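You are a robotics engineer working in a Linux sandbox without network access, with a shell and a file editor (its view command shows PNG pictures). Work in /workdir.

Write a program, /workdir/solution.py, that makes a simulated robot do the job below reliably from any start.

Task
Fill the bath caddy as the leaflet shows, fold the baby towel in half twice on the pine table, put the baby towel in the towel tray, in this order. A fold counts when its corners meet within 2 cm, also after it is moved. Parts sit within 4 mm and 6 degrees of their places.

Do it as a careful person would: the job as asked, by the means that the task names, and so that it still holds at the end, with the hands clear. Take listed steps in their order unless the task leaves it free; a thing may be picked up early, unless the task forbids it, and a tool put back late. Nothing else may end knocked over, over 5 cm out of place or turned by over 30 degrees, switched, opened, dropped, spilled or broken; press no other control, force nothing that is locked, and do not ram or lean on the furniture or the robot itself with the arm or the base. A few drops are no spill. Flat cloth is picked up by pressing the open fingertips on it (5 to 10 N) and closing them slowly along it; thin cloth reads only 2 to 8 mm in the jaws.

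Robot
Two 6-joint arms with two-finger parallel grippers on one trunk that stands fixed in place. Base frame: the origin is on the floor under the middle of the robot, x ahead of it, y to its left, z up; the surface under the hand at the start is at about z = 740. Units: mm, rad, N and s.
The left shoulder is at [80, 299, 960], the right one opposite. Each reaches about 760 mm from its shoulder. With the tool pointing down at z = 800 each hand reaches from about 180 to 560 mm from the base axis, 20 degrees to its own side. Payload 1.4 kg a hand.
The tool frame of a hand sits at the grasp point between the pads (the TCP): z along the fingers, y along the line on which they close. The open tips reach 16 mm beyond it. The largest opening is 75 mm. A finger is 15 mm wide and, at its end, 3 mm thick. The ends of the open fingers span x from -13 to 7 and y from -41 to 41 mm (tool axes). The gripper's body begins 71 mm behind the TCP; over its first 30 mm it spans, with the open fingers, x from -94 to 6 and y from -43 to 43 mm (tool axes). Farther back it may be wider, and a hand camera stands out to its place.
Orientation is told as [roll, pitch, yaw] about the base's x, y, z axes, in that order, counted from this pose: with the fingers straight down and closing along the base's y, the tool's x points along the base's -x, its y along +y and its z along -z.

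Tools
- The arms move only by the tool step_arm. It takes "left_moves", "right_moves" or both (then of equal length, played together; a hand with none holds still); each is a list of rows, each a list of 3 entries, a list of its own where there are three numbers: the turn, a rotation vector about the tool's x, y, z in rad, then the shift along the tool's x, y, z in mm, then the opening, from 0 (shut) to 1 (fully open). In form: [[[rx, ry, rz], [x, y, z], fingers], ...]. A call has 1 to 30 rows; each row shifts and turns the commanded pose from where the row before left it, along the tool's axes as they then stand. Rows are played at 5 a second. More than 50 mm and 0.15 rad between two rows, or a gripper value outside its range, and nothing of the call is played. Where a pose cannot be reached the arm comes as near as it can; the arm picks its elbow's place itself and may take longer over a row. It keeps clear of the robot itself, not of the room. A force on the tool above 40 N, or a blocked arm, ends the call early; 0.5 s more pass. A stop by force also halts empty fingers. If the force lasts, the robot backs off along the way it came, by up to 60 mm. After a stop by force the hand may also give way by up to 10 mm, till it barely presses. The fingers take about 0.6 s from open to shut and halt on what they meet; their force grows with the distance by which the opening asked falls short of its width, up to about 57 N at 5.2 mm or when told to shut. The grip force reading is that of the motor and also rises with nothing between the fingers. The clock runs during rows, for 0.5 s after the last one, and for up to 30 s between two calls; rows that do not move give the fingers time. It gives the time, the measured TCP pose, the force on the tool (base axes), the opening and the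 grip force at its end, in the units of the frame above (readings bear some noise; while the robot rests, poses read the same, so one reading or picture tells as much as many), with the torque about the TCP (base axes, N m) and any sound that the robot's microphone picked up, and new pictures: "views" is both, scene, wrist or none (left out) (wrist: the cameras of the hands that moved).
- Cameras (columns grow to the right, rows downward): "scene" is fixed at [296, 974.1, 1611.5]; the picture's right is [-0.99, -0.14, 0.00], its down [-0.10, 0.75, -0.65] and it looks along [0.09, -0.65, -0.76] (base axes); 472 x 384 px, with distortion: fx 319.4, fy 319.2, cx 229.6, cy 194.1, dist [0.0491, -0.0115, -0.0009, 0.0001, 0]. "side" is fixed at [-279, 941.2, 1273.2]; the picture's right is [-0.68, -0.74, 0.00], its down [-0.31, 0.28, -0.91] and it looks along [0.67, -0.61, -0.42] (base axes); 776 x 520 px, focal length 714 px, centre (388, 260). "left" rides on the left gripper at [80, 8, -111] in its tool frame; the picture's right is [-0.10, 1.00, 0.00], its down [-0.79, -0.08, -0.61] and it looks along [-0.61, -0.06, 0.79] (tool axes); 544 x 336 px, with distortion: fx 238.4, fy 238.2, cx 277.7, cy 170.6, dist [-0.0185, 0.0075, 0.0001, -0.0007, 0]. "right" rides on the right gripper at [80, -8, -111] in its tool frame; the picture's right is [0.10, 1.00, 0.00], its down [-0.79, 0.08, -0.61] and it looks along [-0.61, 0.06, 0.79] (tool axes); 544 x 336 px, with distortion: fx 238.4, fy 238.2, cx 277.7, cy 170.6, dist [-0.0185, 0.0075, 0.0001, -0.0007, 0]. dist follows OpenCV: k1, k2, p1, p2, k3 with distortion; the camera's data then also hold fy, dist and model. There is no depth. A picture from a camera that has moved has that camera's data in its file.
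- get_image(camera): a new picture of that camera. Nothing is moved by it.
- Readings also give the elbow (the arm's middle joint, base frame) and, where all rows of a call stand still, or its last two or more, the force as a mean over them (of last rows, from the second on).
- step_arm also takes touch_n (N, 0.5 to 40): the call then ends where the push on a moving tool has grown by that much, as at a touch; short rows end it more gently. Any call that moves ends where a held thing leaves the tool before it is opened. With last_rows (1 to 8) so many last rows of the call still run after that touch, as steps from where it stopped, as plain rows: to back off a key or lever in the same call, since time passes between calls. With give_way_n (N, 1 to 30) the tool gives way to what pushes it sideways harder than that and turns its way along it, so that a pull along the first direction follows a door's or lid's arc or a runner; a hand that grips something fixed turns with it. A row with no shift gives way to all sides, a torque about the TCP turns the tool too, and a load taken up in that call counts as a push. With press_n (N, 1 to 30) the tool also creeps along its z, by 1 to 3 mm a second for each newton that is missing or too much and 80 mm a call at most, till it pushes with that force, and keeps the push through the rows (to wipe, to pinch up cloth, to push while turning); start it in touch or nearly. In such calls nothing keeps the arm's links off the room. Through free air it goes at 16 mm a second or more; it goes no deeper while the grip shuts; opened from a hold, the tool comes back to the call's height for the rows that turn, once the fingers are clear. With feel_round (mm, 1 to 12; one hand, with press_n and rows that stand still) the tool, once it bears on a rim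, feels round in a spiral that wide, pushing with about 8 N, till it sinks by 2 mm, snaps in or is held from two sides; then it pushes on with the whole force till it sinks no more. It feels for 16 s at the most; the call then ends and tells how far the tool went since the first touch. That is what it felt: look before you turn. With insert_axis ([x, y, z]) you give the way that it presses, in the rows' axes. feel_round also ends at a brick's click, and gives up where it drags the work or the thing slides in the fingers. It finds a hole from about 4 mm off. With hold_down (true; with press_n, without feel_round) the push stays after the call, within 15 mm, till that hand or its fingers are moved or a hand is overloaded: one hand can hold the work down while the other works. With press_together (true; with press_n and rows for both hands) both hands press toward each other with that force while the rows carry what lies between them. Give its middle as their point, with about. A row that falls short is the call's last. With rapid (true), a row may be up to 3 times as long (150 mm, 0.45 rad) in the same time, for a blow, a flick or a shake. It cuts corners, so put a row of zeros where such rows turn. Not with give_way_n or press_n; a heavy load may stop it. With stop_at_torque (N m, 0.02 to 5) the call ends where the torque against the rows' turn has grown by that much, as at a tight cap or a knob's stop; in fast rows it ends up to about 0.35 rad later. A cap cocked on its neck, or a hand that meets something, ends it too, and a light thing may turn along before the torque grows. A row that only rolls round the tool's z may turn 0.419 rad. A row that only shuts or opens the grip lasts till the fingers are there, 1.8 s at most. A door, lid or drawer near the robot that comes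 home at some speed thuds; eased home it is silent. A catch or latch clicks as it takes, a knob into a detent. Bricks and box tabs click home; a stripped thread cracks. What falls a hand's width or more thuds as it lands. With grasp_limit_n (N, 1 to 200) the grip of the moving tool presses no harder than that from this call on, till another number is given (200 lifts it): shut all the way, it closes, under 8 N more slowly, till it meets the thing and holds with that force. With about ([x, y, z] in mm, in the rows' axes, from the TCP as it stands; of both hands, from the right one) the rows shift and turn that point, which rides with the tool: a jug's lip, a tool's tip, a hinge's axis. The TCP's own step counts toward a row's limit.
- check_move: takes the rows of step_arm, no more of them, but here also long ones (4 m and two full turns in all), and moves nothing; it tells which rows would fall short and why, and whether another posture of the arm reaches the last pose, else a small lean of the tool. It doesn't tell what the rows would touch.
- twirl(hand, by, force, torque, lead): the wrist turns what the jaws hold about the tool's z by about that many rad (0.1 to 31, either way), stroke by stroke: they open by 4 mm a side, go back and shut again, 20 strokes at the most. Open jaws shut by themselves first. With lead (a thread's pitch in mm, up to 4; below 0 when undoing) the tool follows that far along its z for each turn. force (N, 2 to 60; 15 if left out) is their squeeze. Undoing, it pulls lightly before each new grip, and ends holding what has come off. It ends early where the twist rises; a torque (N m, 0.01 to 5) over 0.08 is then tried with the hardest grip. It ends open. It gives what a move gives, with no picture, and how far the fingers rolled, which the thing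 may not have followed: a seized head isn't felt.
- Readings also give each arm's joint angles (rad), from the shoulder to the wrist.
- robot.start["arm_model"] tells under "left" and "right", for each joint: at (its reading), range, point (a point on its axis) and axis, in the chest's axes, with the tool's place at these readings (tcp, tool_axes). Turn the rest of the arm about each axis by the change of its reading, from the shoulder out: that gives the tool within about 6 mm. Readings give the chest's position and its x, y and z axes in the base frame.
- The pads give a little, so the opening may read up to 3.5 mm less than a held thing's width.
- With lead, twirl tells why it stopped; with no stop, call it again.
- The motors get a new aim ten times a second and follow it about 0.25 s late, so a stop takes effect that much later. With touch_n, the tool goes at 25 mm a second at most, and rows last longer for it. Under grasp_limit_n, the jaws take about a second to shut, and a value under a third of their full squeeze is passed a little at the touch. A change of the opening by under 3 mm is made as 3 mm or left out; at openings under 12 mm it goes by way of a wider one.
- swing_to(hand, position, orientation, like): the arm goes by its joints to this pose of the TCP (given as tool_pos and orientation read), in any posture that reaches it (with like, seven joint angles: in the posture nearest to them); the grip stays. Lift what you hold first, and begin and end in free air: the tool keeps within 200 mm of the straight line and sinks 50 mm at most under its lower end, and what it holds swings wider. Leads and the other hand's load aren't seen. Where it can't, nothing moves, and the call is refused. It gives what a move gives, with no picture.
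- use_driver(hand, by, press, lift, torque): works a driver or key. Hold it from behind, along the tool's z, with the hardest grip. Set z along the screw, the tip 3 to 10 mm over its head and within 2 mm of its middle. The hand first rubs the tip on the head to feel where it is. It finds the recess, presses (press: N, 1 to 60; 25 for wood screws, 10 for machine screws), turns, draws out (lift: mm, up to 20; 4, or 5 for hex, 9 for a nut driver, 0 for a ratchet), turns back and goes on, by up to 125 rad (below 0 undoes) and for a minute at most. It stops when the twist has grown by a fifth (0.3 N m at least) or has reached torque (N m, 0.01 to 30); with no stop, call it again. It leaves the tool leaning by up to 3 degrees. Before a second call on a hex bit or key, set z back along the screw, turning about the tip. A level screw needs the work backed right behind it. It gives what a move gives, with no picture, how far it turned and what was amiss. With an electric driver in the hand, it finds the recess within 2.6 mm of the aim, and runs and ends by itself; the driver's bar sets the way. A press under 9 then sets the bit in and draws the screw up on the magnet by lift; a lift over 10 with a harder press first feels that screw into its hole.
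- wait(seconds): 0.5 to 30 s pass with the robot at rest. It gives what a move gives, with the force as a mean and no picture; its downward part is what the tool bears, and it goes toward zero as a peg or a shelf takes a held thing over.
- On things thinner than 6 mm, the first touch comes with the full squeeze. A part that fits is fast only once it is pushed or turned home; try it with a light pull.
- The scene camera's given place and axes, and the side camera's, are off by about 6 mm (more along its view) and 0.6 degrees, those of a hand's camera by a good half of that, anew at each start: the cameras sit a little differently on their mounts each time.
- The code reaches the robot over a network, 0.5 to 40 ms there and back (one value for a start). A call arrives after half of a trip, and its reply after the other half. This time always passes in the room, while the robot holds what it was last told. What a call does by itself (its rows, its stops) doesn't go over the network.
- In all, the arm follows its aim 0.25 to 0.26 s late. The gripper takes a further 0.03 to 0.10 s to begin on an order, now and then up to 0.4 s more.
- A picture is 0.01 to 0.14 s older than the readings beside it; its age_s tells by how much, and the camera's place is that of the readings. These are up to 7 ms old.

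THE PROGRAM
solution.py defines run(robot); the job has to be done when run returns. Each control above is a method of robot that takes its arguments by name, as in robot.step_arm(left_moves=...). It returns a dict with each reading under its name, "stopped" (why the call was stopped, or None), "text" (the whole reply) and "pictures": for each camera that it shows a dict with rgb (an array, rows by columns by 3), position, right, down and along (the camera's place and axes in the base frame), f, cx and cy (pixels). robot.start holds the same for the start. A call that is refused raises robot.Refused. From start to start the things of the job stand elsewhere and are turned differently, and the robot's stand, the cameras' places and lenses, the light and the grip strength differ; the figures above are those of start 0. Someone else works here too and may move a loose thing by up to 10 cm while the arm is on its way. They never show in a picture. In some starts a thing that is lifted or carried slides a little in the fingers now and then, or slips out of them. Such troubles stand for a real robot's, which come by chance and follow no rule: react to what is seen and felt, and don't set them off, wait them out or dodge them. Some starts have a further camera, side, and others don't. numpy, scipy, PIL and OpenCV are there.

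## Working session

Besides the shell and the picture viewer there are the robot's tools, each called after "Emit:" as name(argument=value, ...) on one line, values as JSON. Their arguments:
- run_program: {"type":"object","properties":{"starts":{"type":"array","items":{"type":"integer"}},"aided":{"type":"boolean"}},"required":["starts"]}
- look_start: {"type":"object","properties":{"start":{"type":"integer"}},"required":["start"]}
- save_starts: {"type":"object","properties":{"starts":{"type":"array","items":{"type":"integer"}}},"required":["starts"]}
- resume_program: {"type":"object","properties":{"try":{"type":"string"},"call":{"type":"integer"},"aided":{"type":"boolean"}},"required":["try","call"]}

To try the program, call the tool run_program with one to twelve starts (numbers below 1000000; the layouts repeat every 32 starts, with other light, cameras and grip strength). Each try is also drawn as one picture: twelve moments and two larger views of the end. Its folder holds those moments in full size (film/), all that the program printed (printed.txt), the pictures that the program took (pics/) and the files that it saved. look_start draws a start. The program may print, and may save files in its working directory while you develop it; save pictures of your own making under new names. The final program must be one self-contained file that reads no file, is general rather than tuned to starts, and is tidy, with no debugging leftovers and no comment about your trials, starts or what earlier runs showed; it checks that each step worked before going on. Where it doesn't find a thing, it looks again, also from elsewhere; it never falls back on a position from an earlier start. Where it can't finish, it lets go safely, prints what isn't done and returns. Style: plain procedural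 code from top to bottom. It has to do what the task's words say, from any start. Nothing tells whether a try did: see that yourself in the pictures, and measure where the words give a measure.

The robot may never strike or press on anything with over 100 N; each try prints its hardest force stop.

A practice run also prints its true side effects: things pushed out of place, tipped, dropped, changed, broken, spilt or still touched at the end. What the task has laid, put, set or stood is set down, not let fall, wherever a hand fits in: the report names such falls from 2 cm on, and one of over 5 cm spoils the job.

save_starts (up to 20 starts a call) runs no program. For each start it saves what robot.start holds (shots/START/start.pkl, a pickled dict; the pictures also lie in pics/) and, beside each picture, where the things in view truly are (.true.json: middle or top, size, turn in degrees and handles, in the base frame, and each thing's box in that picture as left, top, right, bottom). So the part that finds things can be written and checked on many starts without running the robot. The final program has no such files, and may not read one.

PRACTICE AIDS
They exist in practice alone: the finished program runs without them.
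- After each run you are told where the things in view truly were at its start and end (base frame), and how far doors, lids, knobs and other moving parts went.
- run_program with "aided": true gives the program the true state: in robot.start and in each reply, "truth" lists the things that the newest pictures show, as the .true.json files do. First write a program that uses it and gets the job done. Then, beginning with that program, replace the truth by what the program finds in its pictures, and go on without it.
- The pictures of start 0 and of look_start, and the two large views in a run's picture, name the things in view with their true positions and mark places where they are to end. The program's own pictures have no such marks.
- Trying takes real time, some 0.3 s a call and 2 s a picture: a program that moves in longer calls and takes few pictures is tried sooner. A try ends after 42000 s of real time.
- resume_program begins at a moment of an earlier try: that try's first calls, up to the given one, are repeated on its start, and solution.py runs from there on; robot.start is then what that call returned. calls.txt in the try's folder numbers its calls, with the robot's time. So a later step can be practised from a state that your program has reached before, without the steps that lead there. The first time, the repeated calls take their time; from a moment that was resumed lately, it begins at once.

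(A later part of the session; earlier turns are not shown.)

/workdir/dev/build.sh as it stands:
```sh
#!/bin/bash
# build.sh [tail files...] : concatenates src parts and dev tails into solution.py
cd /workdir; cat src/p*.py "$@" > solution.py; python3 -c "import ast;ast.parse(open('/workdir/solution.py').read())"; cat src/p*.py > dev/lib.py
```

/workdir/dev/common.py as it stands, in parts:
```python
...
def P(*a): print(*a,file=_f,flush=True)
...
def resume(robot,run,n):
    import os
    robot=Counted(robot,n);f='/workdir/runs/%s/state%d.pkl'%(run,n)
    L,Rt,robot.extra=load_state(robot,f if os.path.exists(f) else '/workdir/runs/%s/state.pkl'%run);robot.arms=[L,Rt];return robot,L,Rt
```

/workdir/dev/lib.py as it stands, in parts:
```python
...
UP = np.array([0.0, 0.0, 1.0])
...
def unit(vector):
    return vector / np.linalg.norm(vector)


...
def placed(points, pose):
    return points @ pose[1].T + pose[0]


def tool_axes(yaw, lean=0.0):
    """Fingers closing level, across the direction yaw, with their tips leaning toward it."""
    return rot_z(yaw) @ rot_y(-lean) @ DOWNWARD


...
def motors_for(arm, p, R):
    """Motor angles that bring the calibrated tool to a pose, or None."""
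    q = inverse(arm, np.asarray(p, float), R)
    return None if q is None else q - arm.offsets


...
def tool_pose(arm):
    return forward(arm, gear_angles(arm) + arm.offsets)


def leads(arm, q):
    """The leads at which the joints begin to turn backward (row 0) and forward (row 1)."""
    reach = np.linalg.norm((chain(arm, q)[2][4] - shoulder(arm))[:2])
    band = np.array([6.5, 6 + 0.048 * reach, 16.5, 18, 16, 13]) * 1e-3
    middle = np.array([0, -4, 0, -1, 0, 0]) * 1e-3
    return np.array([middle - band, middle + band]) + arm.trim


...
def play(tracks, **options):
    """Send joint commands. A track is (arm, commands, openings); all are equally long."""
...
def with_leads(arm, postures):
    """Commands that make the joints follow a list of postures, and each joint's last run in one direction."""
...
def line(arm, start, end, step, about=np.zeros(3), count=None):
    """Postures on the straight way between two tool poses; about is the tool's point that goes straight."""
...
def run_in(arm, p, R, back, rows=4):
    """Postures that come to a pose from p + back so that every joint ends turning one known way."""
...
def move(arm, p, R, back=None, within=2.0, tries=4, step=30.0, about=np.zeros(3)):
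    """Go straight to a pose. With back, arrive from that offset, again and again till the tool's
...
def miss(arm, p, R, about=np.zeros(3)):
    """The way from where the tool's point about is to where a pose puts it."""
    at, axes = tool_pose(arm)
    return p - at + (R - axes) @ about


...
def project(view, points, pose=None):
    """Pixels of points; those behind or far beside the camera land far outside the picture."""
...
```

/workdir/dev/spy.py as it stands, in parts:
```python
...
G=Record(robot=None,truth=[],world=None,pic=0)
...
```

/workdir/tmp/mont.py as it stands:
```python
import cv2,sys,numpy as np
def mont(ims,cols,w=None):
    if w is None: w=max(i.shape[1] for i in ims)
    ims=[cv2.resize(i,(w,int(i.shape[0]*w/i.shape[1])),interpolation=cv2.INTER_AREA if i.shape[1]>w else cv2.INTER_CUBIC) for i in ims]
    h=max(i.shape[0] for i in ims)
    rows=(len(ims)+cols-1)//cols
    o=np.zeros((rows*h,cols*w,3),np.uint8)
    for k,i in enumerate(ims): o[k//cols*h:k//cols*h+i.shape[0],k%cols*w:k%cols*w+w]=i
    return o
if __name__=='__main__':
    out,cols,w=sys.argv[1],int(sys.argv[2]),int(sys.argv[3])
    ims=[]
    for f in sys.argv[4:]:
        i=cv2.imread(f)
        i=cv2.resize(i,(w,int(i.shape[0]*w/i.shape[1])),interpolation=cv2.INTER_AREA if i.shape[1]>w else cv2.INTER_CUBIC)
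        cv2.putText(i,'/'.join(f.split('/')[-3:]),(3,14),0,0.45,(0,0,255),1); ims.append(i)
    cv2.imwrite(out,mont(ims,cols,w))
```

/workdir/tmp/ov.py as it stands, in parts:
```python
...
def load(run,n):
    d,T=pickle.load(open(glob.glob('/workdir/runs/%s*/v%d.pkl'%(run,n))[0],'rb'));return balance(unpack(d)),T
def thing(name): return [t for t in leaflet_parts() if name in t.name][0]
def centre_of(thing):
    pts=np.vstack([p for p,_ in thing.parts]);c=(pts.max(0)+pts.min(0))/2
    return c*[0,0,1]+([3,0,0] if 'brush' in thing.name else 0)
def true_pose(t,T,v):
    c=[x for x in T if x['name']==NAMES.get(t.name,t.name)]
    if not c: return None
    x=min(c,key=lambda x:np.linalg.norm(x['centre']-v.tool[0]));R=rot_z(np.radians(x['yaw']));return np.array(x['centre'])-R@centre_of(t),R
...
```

```bash
cd /workdir/tmp && python3 - <<'E'
from ov import *
for run,n in(('047_start35',489),('047_start34',606)):
    v,T=load(run,n);print([t for t in T if 'therm' in t['name'] or 'brush' in t['name']])
ims=[]
for run,n,name in(('047_start35',460,'therm'),('047_start35',466,'therm'),('047_start35',481,'therm'),('047_start35',489,'therm'),('047_start35',516,'therm'),('047_start34',606,'therm'),('047_start35',508,'brush'),('047_start35',516,'brush')):
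    ns=sorted(int(f.split('/v')[-1][:-4]) for f in glob.glob('/workdir/runs/%s/v*.pkl'%run));n=min(ns,key=lambda k:abs(k-n))
    v,T=load(run,n);t=thing(name);p=true_pose(t,T,v);c=project(v,placed(centre_of(t),p))[0]
    ims.append(cv2.resize(cv2.getRectSubPix(v.rgb[...,::-1].copy(),(150,170),tuple(c)),None,fx=3,fy=3,interpolation=cv2.INTER_CUBIC))
cv2.imwrite('a.png',mont(ims,4))
E
awk '/== therm/,/== hair/' ../runs/047_start35/log.txt | grep -v "^  File\|^    \|^survey\|caddy" | cut -c1-170
```

```text
[{'name': 'baby hairbrush', 'centre': [339.0, 251.0, 805.0], 'size': [20.0, 28.0, 120.0], 'yaw': -92.0, 'tilt': 0, 'foot_top_z': [745.0, 865.0]}, {'name': 'bath thermometer', 'centre': [568.0, 105.0, 798.0], 'size': [13.0, 13.0, 104.0], 'yaw': -6.0, 'tilt': 5, 'foot_top_z': [746.0, 850.0]}, {'name': 'brush block', 'centre': [370.0, 253.0, 756.0], 'size': [44.0, 104.0, 32.0], 'yaw': -92.0, 'tilt': 0, 'foot_top_z': [740.0, 772.0]}]
[{'name': 'baby hairbrush', 'centre': [286.0, 220.0, 805.0], 'size': [20.0, 28.0, 120.0], 'yaw': -103.0, 'tilt': 0, 'foot_top_z': [745.0, 865.0]}, {'name': 'bath thermometer', 'centre': [496.0, 200.0, 798.0], 'size': [13.0, 13.0, 104.0], 'yaw': -107.0, 'tilt': 7, 'foot_top_z': [745.0, 851.0]}, {'name': 'brush block', 'centre': [317.0, 216.0, 756.0], 'size': [44.0, 104.0, 32.0], 'yaw': -103.0, 'tilt': 0, 'foot_top_z': [740.0, 772.0]}]
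== thermometer mark 450
PLAN 450 thermometer final c2 (0, 18) l0.5 [396.3 254.9 744.6]
  refit 454 thermometer True s0.69 n56 e-1,0,-0 t0/0
  refit 457 thermometer True s0.72 n62 e0,0,-0 t0/0
  move 458 [-2.3 -2.6 -2.3]
  refit 460 thermometer True s0.72 n75 e0,1,-0 t0/0
 picked 463 True w 12.2
  hand 466 ['s0.69 n62', 's0.84 n62'] e-1,-1,6 t4/0 d [-8.1 -0.  -3.8] [  1.1 -79.3  -1.1] w 12.2
  hand 470 ['s0.85 n62'] e1,1,8 t0/5 d [-0.2  0.  -0.3] [-1.3 -1.   0.9] w 12.2
  hand 473 ['s0.91 n59'] e2,2,8 t1/5 d [ 0.1  0.  -0.5] [ 1.2  3.8 -0.9] w 12.2
  move 474 [-0.5  0.5 -2.1]
  hand 476 ['s0.90 n58'] e1,0,10 t0/4 d [ 0.1  0.  -0.5] [ 0.8  3.2 -0.6] w 12.2
  hand 482 ['s0.90 n58'] e1,-0,9 t0/4 d [ 0.1  0.1 -0.1] [-0.9 -0.2  0.6] w 12.2
   low 483 z828 [-2.3 -0.3 -2.1]
   low 484 z810 [-2.9  0.6 -9.8]
   low 485 z810 [ -3.6  -0.3 -16.5]
 letgo 485 z 10.7 [5.0, -3.1, 10.9]
 SITS 489 thermometer True s0.84 n58 (array([-0.1,  7.4, -0.2]), -177) TRUE off [1.5 2.9 0. ] yaw 0 tilt 5
== hairbrush mark 489
```

View /workdir/tmp/a.png

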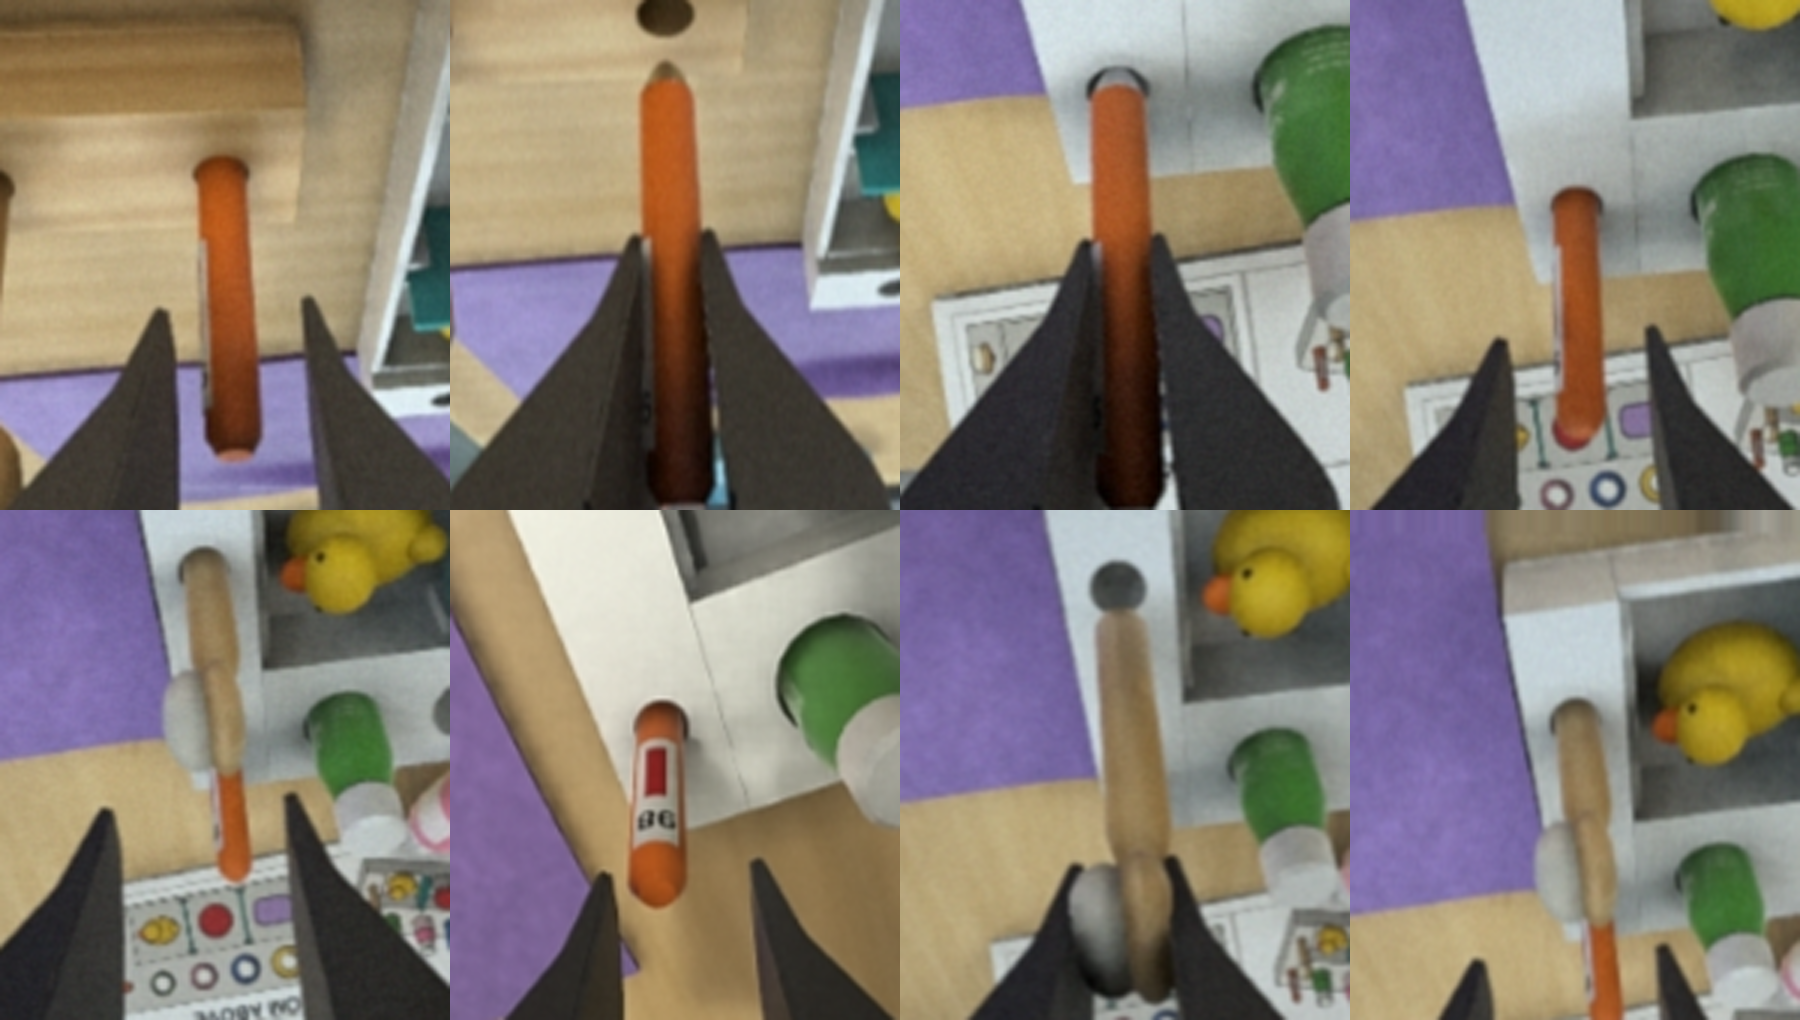

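```bash
cd /workdir/tmp && python3 - <<'E'
from ov import *
ims=[]
for run,lo,hi in(('047_start35',463,484),('047_start34',580,600),('047_start10',565,590)):
  ns=[n for n in sorted(int(f.split('/v')[-1][:-4]) for f in glob.glob('/workdir/runs/%s/v*.pkl'%run)) if lo<n<hi]
  for n in ns[:1]+ns[2:3]:
    v,T=load(run,n);t=thing('therm');p=true_pose(t,T,v)
    # unwrap: plane through axis facing the camera
    d=v.p-p[0];d[2]=0;d=unit(d);s=np.cross(UP,d)
    zz,ss=np.meshgrid(np.arange(40,-10,-.125),np.arange(-15,15,.125),indexing='ij')
    px=project(v,p[0]+zz[...,None]*UP+ss[...,None]*s).reshape(*zz.shape,2).astype(np.float32)
    im=cv2.remap(v.rgb[...,::-1],px[...,0],px[...,1],cv2.INTER_CUBIC)
    for z in (0,10,20): cv2.line(im,(0,int((40-z)*8)),(20,int((40-z)*8)),(0,0,255))
    ims.append(im);print(run,n,np.degrees(np.arctan2(v.p[2]-p[0][2],np.linalg.norm((v.p-p[0])[:2]))).round(),[x['tilt'] for x in T if 'therm' in x['name']])
cv2.imwrite('a.png',mont(ims,6))
E
```

```text
047_start35 466 43.0 [0]
047_start35 473 48.0 [5]
047_start34 587 60.0 [4]
047_start34 593 61.0 [3]
047_start10 568 53.0 [0]
047_start10 575 58.0 [6]
```

View /workdir/tmp/a.png

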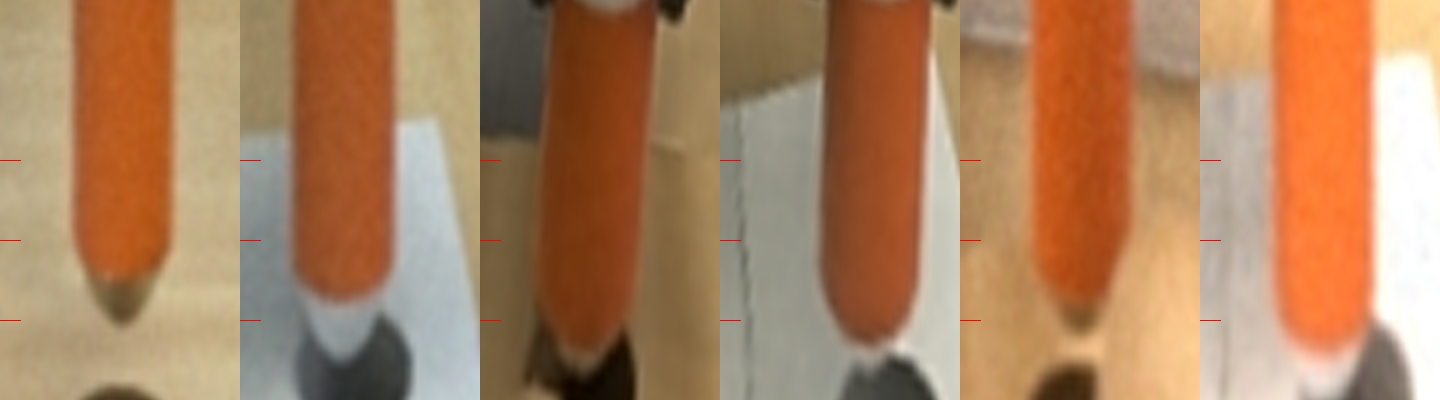

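```bash
cd /workdir/tmp && awk '/== therm/,/END/' ../runs/047_start34/log.txt | grep -v "^  File\|^    \|^survey\|caddy" | cut -c1-150 | head -42; python3 - <<'E'
from ov import *
run='047_start34'
for n in sorted(int(f.split('/v')[-1][:-4]) for f in glob.glob('/workdir/runs/%s/v*.pkl'%run)):
    if n>565:
        d,T=pickle.load(open('/workdir/runs/%s/v%d.pkl'%(run,n),'rb'));print(n,[(t['name'][5:9],t['centre'],t['tilt']) for t in T if 'block' in t['name'] and 'brush' in t['name']],end=' ')
E
```

```text
== thermometer mark 569
PLAN 569 thermometer final c0 (0, 23) l0.1 [331.7 211.4 745. ]
  refit 572 thermometer True s0.66 n37 e-3,-0,0 t0/0
  refit 575 thermometer True s0.50 n46 e-3,1,0 t0/0
  move 577 [-2.4  0.4  4.5]
  refit 579 thermometer True s0.62 n44 e-3,1,1 t0/0
  move 583 [-3.2 -1.4  2.5]
 picked 584 True w 12.2
  hand 587 ['s0.83 n47'] e-2,-0,1 t3/4 d [-1.3  0.8  0.1] [-11.5 -11.7   1.8] w 12.2
  hand 590 ['s0.79 n50', 's0.98 n46'] e-3,-2,5 t7/3 d [-3.3  0.2 -4. ] [-10.  -81.6  -0.9] w 12.2
  hand 593 ['s0.98 n47'] e-3,-5,5 t5/3 d [-0.2  0.  -0.1] [-1.7 -2.3  0. ] w 12.2
  hand 599 ['s0.92 n47'] e-3,-6,5 t1/6 d [-0.1 -0.1 -0. ] [ 1.2 -1.1  0. ] w 12.2
   low 600 z831 [-2.8 -2.8 -4.2]
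   low 601 z808 [-0.9 -0.7 -6.1]
   low 602 z807 [ -0.8  -0.2 -12.9]
 letgo 602 z 6.6 [2.9, -0.4, 7.9]
 SITS 606 thermometer True s0.45 n42 (array([3.8, 4.3, 0.2]), 91) TRUE off [3.1 3.3 0. ] yaw 0 tilt 7
== hairbrush mark 606
PLAN 606 hairbrush final c0 (0, 6) l0.0 [273.1 226.4 747.7]
  refit 610 hairbrush True s0.74 n60 e-2,2,1 y2 t0/0
  move 614 [-1.1  3.8  1. ]
  refit 616 hairbrush True s0.51 n73 e-2,1,0 y1 t0/0
  move 620 [-2.4  2.5  0.5]
 picked 621 True w 18.1
  hand 624 ['s0.58 n68', 's0.58 n67'] e-5,1,-0 y-3 t1/1 d [ 2.4 -3.2  0.2] [20.5 23.2  0.5] w 17.4
  hand 627 ['s0.60 n73', 's0.63 n73'] e-1,-1,-1 y-2 t2/3 d [-2.3  0.1 -0.4] [  2.7 -11.5   1. ] w 17.4
  hand 630 ['s0.62 n72', 's0.53 n83'] e-2,-3,-1 y-4 t1/1 d [-0.4 -0.1  0. ] [ 0.6 -1.4  0.9] w 17.4
  move 634 [-2.4 -3.8 -2.6]
  hand 636 ['s0.53 n78', 's0.53 n78'] e-1,-2,-0 y-3 t1/1 d [-0.2 -0.1 -0.3] [1.1 0.1 0.5] w 17.4
  move 640 [-2.2 -3.6 -0.9]
  hand 642 ['s0.48 n75', 's0.51 n77'] e-1,-1,-1 y-3 t1/1 d [ 0.1 -0.   0.1] [ 0.5 -1.2  1.5] w 17.4
  move 646 [-3.3 -2.7  0.9]
  hand 648 ['s0.54 n74', 's0.52 n77'] e-1,-2,-1 y-3 t2/1 d [-0.3 -0.1  0.2] [ 3.  -5.1  1.1] w 17.4
   low 649 z875 [-1.4 -0.3 -1.3]
   low 650 z851 [-0.9 -0.8 -2. ]
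 letgo 650 z 1.4 [-0.5, -2.6, 3.3]
 SITS 654 hairbrush True s0.48 n60 (array([-1.4,  0.6, -0. ]), 3) TRUE off [-1.1  1.1  0.1] yaw 3 tilt 0
END first divider True TRUE off [11.7 -4.3 -3. ] yaw 37 tilt 147
569 [(' blo', [306.0, 217.0, 756.0], 0)] 572 [(' blo', [306.0, 217.0, 756.0], 0)] 575 [(' blo', [306.0, 217.0, 756.0], 0)] 579 [(' blo', [306.0, 217.0, 756.0], 0)] 587 [(' blo', [317.0, 216.0, 756.0], 0)] 590 [(' blo', [317.0, 216.0, 756.0], 0)] 593 [(' blo', [317.0, 216.0, 756.0], 0)] 599 [(' blo', [317.0, 216.0, 756.0], 0)] 606 [(' blo', [317.0, 216.0, 756.0], 0)] 610 [(' blo', [317.0, 216.0, 756.0], 0)] 616 [(' blo', [317.0, 216.0, 756.0], 0)] 624 [(' blo', [323.0, 209.0, 756.0], 0)] 627 [(' blo', [323.0, 209.0, 756.0], 0)] 630 [(' blo', [323.0, 209.0, 756.0], 0)] 636 [(' blo', [323.0, 209.0, 756.0], 0)] 642 [(' blo', [323.0, 209.0, 756.0], 0)] 648 [(' blo', [323.0, 209.0, 756.0], 0)] 654 [(' blo', [323.0, 209.0, 756.0], 0)] 
```

```bash
cd /workdir/tmp && cat > l1.py <<'E'
import json,numpy as np,sys,glob
np.set_printoptions(precision=1,suppress=True,linewidth=200)
for run in sys.argv[1:]:
    D=[json.loads(l) for l in open('/workdir/runs/%s/land.txt'%run)]
    g,b,q,c,ga,e=[np.array([d[k] for d in D]) for k in range(1,7)];way=np.sign(g-b)
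    print(run,len(D),'cart rms',e.std(0),'mean',e.mean(0))
    print(' (goal-gear)*way mean',((g-ga)*way).mean(0)*1e3,'std',((g-ga)*way).std(0)*1e3)
    print(' (goal-q)*way mean',((g-q)*way).mean(0)*1e3,'std',((g-q)*way).std(0)*1e3)
    for s in(1,-1): print(' lead',s,[ '%.1f±%.1f(%d)'%((c-q)[way[:,j]==s,j].mean()*1e3,(c-q)[way[:,j]==s,j].std()*1e3,(way[:,j]==s).sum()) for j in range(6)])
E
python3 l1.py 047_start34 047_start35 047_start10; python3 - <<'E'
import json,numpy as np
np.set_printoptions(precision=0,suppress=True,linewidth=200)
for l in open('/workdir/runs/047_start34/land.txt'):
    d=json.loads(l)
    if 625<d[0]<648:
        g,b,q,c,ga,e=map(np.array,d[1:]);print(d[0],'run',(g-b)*1e3,'err',(g-q)*1e3,'lead',(c-q)*1e3,e)
E
```

```text
047_start34 155 cart rms [2.8 3.5 5.1] mean [-0.   0.6 -1.3]
 (goal-gear)*way mean [ 3.4  5.1  2.5 -3.5  8.6  6.3] std [ 7.8 21.  24.5 19.5 19.3 10.2]
 (goal-q)*way mean [ 1.4  3.7  2.1 -4.   6.8  3.9] std [ 6.8 20.5 24.3 18.6 18.1  9.5]
 lead 1 ['22.7±16.1(84)', '30.0±28.0(155)', '10.3±24.5(130)', 'nan±nan(0)', '40.9±26.9(87)', '36.6±20.0(93)']
 lead -1 ['-4.1±9.7(71)', 'nan±nan(0)', '-57.3±42.4(25)', '-9.0±29.5(155)', '-23.5±35.1(68)', '-13.1±6.1(62)']
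047_start35 83 cart rms [1.  1.3 1.5] mean [ 0.2 -0.4 -0.6]
 (goal-gear)*way mean [2.2 1.2 0.1 1.8 2.  1.2] std [2.7 3.8 5.9 5.  3.2 2.7]
 (goal-q)*way mean [ 0.4 -0.2 -0.3  0.5  0.4 -0.3] std [2.1 3.7 5.8 4.8 2.9 2.5]
 lead 1 ['4.9±1.8(34)', '24.0±4.7(83)', '13.5±6.0(68)', 'nan±nan(0)', '14.5±3.4(38)', '11.8±2.3(36)']
 lead -1 ['-5.6±2.5(49)', 'nan±nan(0)', '-21.8±4.8(15)', '-22.9±5.1(83)', '-17.3±2.9(45)', '-13.3±2.3(47)']
047_start10 118 cart rms [3.  1.9 3.3] mean [-0.4 -0.4 -1.3]
 (goal-gear)*way mean [ 1.8  2.   1.1 -1.1  1.8  1.6] std [ 3.   5.4  9.1 14.3  5.   3.5]
 (goal-q)*way mean [-0.2  0.4  0.7 -2.2  0.  -0. ] std [ 2.4  5.   8.9 13.4  4.6  3.1]
 lead 1 ['5.6±2.7(44)', '27.7±8.8(118)', '13.3±8.0(96)', '29.4±7.5(13)', '19.3±7.3(58)', '12.8±3.1(49)']
 lead -1 ['-6.9±2.7(74)', 'nan±nan(0)', '-29.5±12.6(22)', '-18.8±22.4(105)', '-15.8±4.6(60)', '-14.6±3.6(69)']
631 run [  5.   9.  34. -43.   8.   8.] err [ -0.  13. -11.   5.  22.  12.] lead [36. 13. -4. 16. 68. 55.] [-0. -3. -2.]
632 run [ -5.   9.  34. -43.   8.   8.] err [11.  2. -0.  3. 21. 12.] lead [21.  6.  3. 14. 67. 55.] [-1.  2. -1.]
633 run [  5.   9.  34. -43.   8.   8.] err [ 2.  4. -6.  2. 18. 11.] lead [39.  8. -2. 13. 64. 54.] [ 0. -1. -0.]
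634 run [  5.   9.  34. -43.   8.   8.] err [-2.  4.  4. -5. 17. 11.] lead [35. 10.  6.  6. 63. 54.] [-1. -2. -3.]
637 run [  5.   9.  34. -43.   8.   8.] err [ 1.  0. -1. -1. 18.  9.] lead [37.  7.  2.  9. 64. 52.] [-0. -2.  0.]
638 run [  5.   9.  34. -43.   8.   8.] err [-2.  6. -3.  3. 18.  9.] lead [34. 13. -0. 12. 64. 52.] [-1. -2. -1.]
639 run [ -5.   9.  34. -43.   8.   8.] err [ 7.  6. -9.  5. 17. 11.] lead [20. 15. -7. 15. 63. 54.] [ 1.  0. -0.]
640 run [  5.   9.  34. -43.   8.   8.] err [-1. -2.  6. -4. 16.  9.] lead [34.  8.  6.  7. 62. 52.] [-2. -2. -1.]
643 run [ -5.   9.  34. -43.   8.   8.] err [ 7. -6. 11. -7. 18.  9.] lead [22.  4. 12.  2. 64. 52.] [-1.  1. -1.]
644 run [  5.   9.  34. -43.   8.   8.] err [ -0.   8. -10.   7.  17.   7.] lead [35. 16. -6. 15. 63. 50.] [-0. -2. -1.]
645 run [ -5.   9.  34. -43.   8.   8.] err [ 5. -0.  1.  4. 17.  8.] lead [22. 10.  3. 13. 63. 51.] [-2.  0. -0.]
646 run [  5.   9.  34. -43.   8.   8.] err [ 1. -5.  4.  3. 17.  7.] lead [36.  6.  6. 14. 63. 50.] [-2. -1.  1.]/workdir/tmp/l1.py:9: RuntimeWarning: Mean of empty slice.
  for s in(1,-1): print(' lead',s,[ '%.1f±%.1f(%d)'%((c-q)[way[:,j]==s,j].mean()*1e3,(c-q)[way[:,j]==s,j].std()*1e3,(way[:,j]==s).sum()) for j in range(6)])
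numpy/_core/_methods.py:144: RuntimeWarning: invalid value encountered in scalar divide
  ret = ret.dtype.type(ret / rcount)
numpy/_core/_methods.py:222: RuntimeWarning: Degrees of freedom <= 0 for slice
  ret = _var(a, axis=axis, dtype=dtype, out=out, ddof=ddof,
numpy/_core/_methods.py:180: RuntimeWarning: invalid value encountered in divide
  arrmean = um.true_divide(arrmean, div, out=arrmean,
numpy/_core/_methods.py:214: RuntimeWarning: invalid value encountered in scalar divide
  ret = ret.dtype.type(ret / rcount)
```

```bash
cd /workdir/tmp && python3 - <<'E'
import json,numpy as np
np.set_printoptions(precision=0,suppress=True,linewidth=200)
for run in('047_start34','047_start10'):
  last=0
  for l in open('/workdir/runs/%s/land.txt'%run):
    d=json.loads(l)
    if d[0]>last+22:
        last=d[0];g,b,q,c,ga,e=map(np.array,d[1:]);w=np.sign(g-b);exp=w*np.array([5.5,26,17,20,15.5,12.5])+[0,-3,-4,-1,-1,0];print(d[0],'bias',(c-q)*1e3-exp,'e',e)
  print()
E
grep -n "swing\|stopp\|short" ../runs/047_start34/calls.txt | head -20; sed -n 300,304p ../runs/047_start34/calls.txt
```

```text
75 bias [ 0.  6. -1.  1.  0. -3.] e [ 1.  1. -0.]
108 bias [-0.  1.  4.  4.  3.  1.] e [-1. -0. -1.]
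139 bias [ 4.  4.  3.  1. -0.  7.] e [-2.  1. -2.]
162 bias [-3.  5. -4.  3. -0.  0.] e [ 0. -0. -2.]
192 bias [ -5.  -3.   9. -12.  -8.   3.] e [-1. -1. -0.]
222 bias [ 1. -6.  4.  3.  3. -1.] e [-0.  0.  1.]
245 bias [ 12.  23.  14. -31. -82.  15.] e [-1. 10. -5.]
268 bias [-14.  52.  41. -73. -34. -15.] e [ -0.  -2. -16.]
294 bias [ 5. -1.  6.  2.  2. -3.] e [1. 0. 3.]
317 bias [ 10.   9.  22.   8. -27.   8.] e [-4.  5.  0.]
372 bias [ -7. -14.   2.   9.  -4.  -4.] e [ 3. -3.  3.]
404 bias [ 1. -4. 16. -7. -2.  1.] e [-1.  1.  1.]
441 bias [ -6.   9. -10.   8.  -1.  -4.] e [ 2. -2. -2.]
465 bias [ -2.  -8.   8. -11.  -0.   2.] e [-0. -1.  1.]
488 bias [ 14.  47. -61.  60.  51.  -2.] e [-3. -2. -9.]
511 bias [ 23.  -7. -11.  15.  50.  31.] e [ 3. -1.  6.]
538 bias [  -8.   98. -118.   78.   12.   16.] e [ 11.  -1. -17.]
561 bias [ 18.   1. -23.  37.  55.  33.] e [-0.  6.  4.]
594 bias [ 21.  -3. -17.  35.  51.  36.] e [-1. -6. -4.]
617 bias [ 45. -35.  -5.  41.  51.  64.] e [-3.  3.  1.]
640 bias [ 29. -15.  -7.  28.  48.  40.] e [-2. -2. -1.]

77 bias [-6.  2. -2. -1.  1. -4.] e [ 4. -1.  0.]
112 bias [-2. -2. 10. -7.  2. -0.] e [ 1. -2. -1.]
230 bias [ 1.  5. -9.  5.  1.  0.] e [ 1.  2. -1.]
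259 bias [  5.  20. -25.  18.   6.  -1.] e [-1.  3. -3.]
282 bias [ 2. 20. 17. 59. 18. -6.] e [ -9.  -2. -10.]
319 bias [-1. -4.  5. -6. -3. -4.] e [5. 4. 3.]
352 bias [ 1.  8. -2.  1.  2.  2.] e [-1.  0. -3.]
376 bias [ -4.  -1.  -3. -32.   0.  -4.] e [ 2. -0.  1.]
449 bias [-2.  9. -7.  2. -1. -4.] e [-1. -2. -5.]
484 bias [ 6.  7. -9.  3.  4. -1.] e [-2.  3. -3.]
522 bias [ 2.  0. -1.  0. -0. -3.] e [-2. -1. -1.]
545 bias [  0.   9. -12.   6.  -1.   4.] e [ 0.  1. -2.]
576 bias [ -6.  12. -11.   6.  -1.  -3.] e [ 1. -5. -1.]
642 bias [-0. -7.  3. -3.  1.  5.] e [1. 0. 1.]
665 bias [-3.  3. -9.  7. -3. -4.] e [ 1. -1.  1.]

473:473 741.9 s swing_to
300 454.8 s wait
301 454.8 s get_image
302 461.1 s step_arm
303 462.1 s wait
304 462.1 s get_image
```

```bash
cd /workdir && cat > dev/tail_l.py <<'E'
def run(robot):
    robot,L,Rt=resume(robot,'047_start35',52);G.robot=robot
    for p,R in ((np.array([520,250,920.]),tool_axes(0.2,0.4)),(np.array([340,250,920.]),tool_axes(-0.8,0.1))):
        about=R.T@[0,0,-70];move(L,p,R,12*UP,within=0,tries=8);L.grip=.5
        goal=motors_for(L,p,R)
        def land(rows,tiny,centre,span=12):
            way=line(L,tool_pose(L),(p+span*UP,R),15)[:-1]+run_in(L,p,R,span*UP,rows)
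            cs,run=with_leads(L,way);d=(way[-1]-way[-2]);d=d/np.abs(d).max()*.0006
            cs+=[cs[-1]+d*(k%2) for k in range(1,tiny+1)]
            if centre: cs+=[goal+leads(L,goal).mean(0)]
            cs+=[cs[-1]]
            play([(L,cs,[L.grip]*len(cs))]);return miss(L,p,R,about)
        for name,a in (('A',(4,0,0)),('B',(4,6,1)),('C',(4,14,1)),('D',(14,2,1)),('E',(4,6,0)),('F',(3,2,1))):
            e=np.array([land(*a) for _ in range(16)]);P(name,a,'mean',e.mean(0),'std',np.round(e.std(0,ddof=1),2).tolist())
E
dev/build.sh dev/common.py dev/spy.py dev/tail_l.py
```

```text
(no output)
```

Emit:
resume_program(try="047_start35", call=52, aided=true)

```text
start 35: the program ran to its end; ended at 774 s after 208 calls; force stops 0; side effects: none; picture: runs/048_start35/film.png
truly, at the start (base frame, mm): bath caddy middle [525.0, 221.0, 760.0], turned -88.0 degrees; bath foam bottle middle [228.0, 512.0, 802.0], turned 176.0 degrees; shampoo bottle middle [561.0, 429.0, 799.0], turned -72.0 degrees; body milk bottle middle [395.0, 593.0, 794.0], turned 116.0 degrees; massage oil bottle middle [314.0, 379.0, 789.0], turned 35.0 degrees; caddy divider middle [341.0, 504.0, 769.0], turned -97.0 degrees; caddy divider middle [335.0, 453.0, 769.0], turned -97.0 degrees; baby soap middle [361.0, 318.0, 752.0], turned -180.0 degrees; cream jar middle [604.0, 506.0, 763.0], turned 50.0 degrees; little duck middle [446.0, 480.0, 764.0], turned 122.0 degrees; baby hairbrush middle [338.0, 252.0, 805.0], turned -92.0 degrees; bath thermometer middle [400.0, 252.0, 797.0], turned -92.0 degrees; baby towel middle [435.0, -43.0, 745.0], its own corners [[257.0, 74.0, 743.0], [277.0, -184.0, 743.0], [610.0, -137.0, 743.0], [596.0, 87.0, 746.0]],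 96% lying open; pine table top [595.0, 100.0, 740.0], turned -90.0 degrees; towel tray top [447.0, -371.0, 744.0], turned -53.0 degrees; slotted block middle [338.0, 479.0, 750.0], turned -97.0 degrees
truly, at the end (base frame, mm): bath caddy middle [525.0, 221.0, 760.0], turned -88.0 degrees; bath foam bottle middle [228.0, 512.0, 802.0], turned 176.0 degrees; shampoo bottle middle [561.0, 429.0, 799.0], turned -72.0 degrees; body milk bottle middle [395.0, 593.0, 794.0], turned 116.0 degrees; massage oil bottle middle [314.0, 379.0, 789.0], turned 35.0 degrees; caddy divider middle [341.0, 504.0, 769.0], turned -97.0 degrees; caddy divider middle [335.0, 453.0, 769.0], turned -97.0 degrees; baby soap middle [361.0, 318.0, 752.0], turned -180.0 degrees; cream jar middle [604.0, 506.0, 763.0], turned 50.0 degrees; little duck middle [446.0, 480.0, 764.0], turned 122.0 degrees; baby hairbrush middle [338.0, 252.0, 805.0], turned -92.0 degrees; bath thermometer middle [400.0, 252.0, 797.0], turned -92.0 degrees; baby towel middle [435.0, -43.0, 745.0], its own corners [[257.0, 74.0, 743.0], [277.0, -184.0, 743.0], [610.0, -137.0, 743.0], [596.0, 87.0, 746.0]], 96% lying open; pine table top [595.0, 100.0, 740.0], turned -90.0 degrees; towel tray top [447.0, -371.0, 744.0], turned -53.0 degrees; brush block middle [369.0, 253.0, 756.0], turned -92.0 degrees
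```

```bash
cd /workdir/runs && cat $(ls -d 0*/ | tail -1)log.txt
```

```text
A (4, 0, 0) mean [ 0.3  0.8 -1.2] std [0.61, 0.74, 0.78]
B (4, 6, 1) mean [-0.   2.1 -0.8] std [0.75, 0.72, 0.78]
C (4, 14, 1) mean [0.1 1.3 0.4] std [0.85, 0.74, 1.23]
D (14, 2, 1) mean [-0.4  1.3 -1.2] std [0.59, 1.0, 1.0]
E (4, 6, 0) mean [-0.   2.  -0.8] std [0.49, 0.31, 0.7]
F (3, 2, 1) mean [ 0.7  0.8 -0.3] std [0.75, 0.79, 1.15]
A (4, 0, 0) mean [ 0.2  0.3 -0.2] std [0.56, 0.6, 0.55]
B (4, 6, 1) mean [ 0.1  0.5 -0.1] std [0.49, 0.85, 0.58]
C (4, 14, 1) mean [0.2 0.4 0.3] std [0.49, 0.75, 0.39]
D (14, 2, 1) mean [ 0.1  0.8 -0.6] std [0.41, 0.87, 0.51]
E (4, 6, 0) mean [ 0.4  1.3 -0.1] std [0.27, 0.48, 0.44]
F (3, 2, 1) mean [ 0.7  1.5 -0.3] std [0.45, 0.69, 0.55]
```

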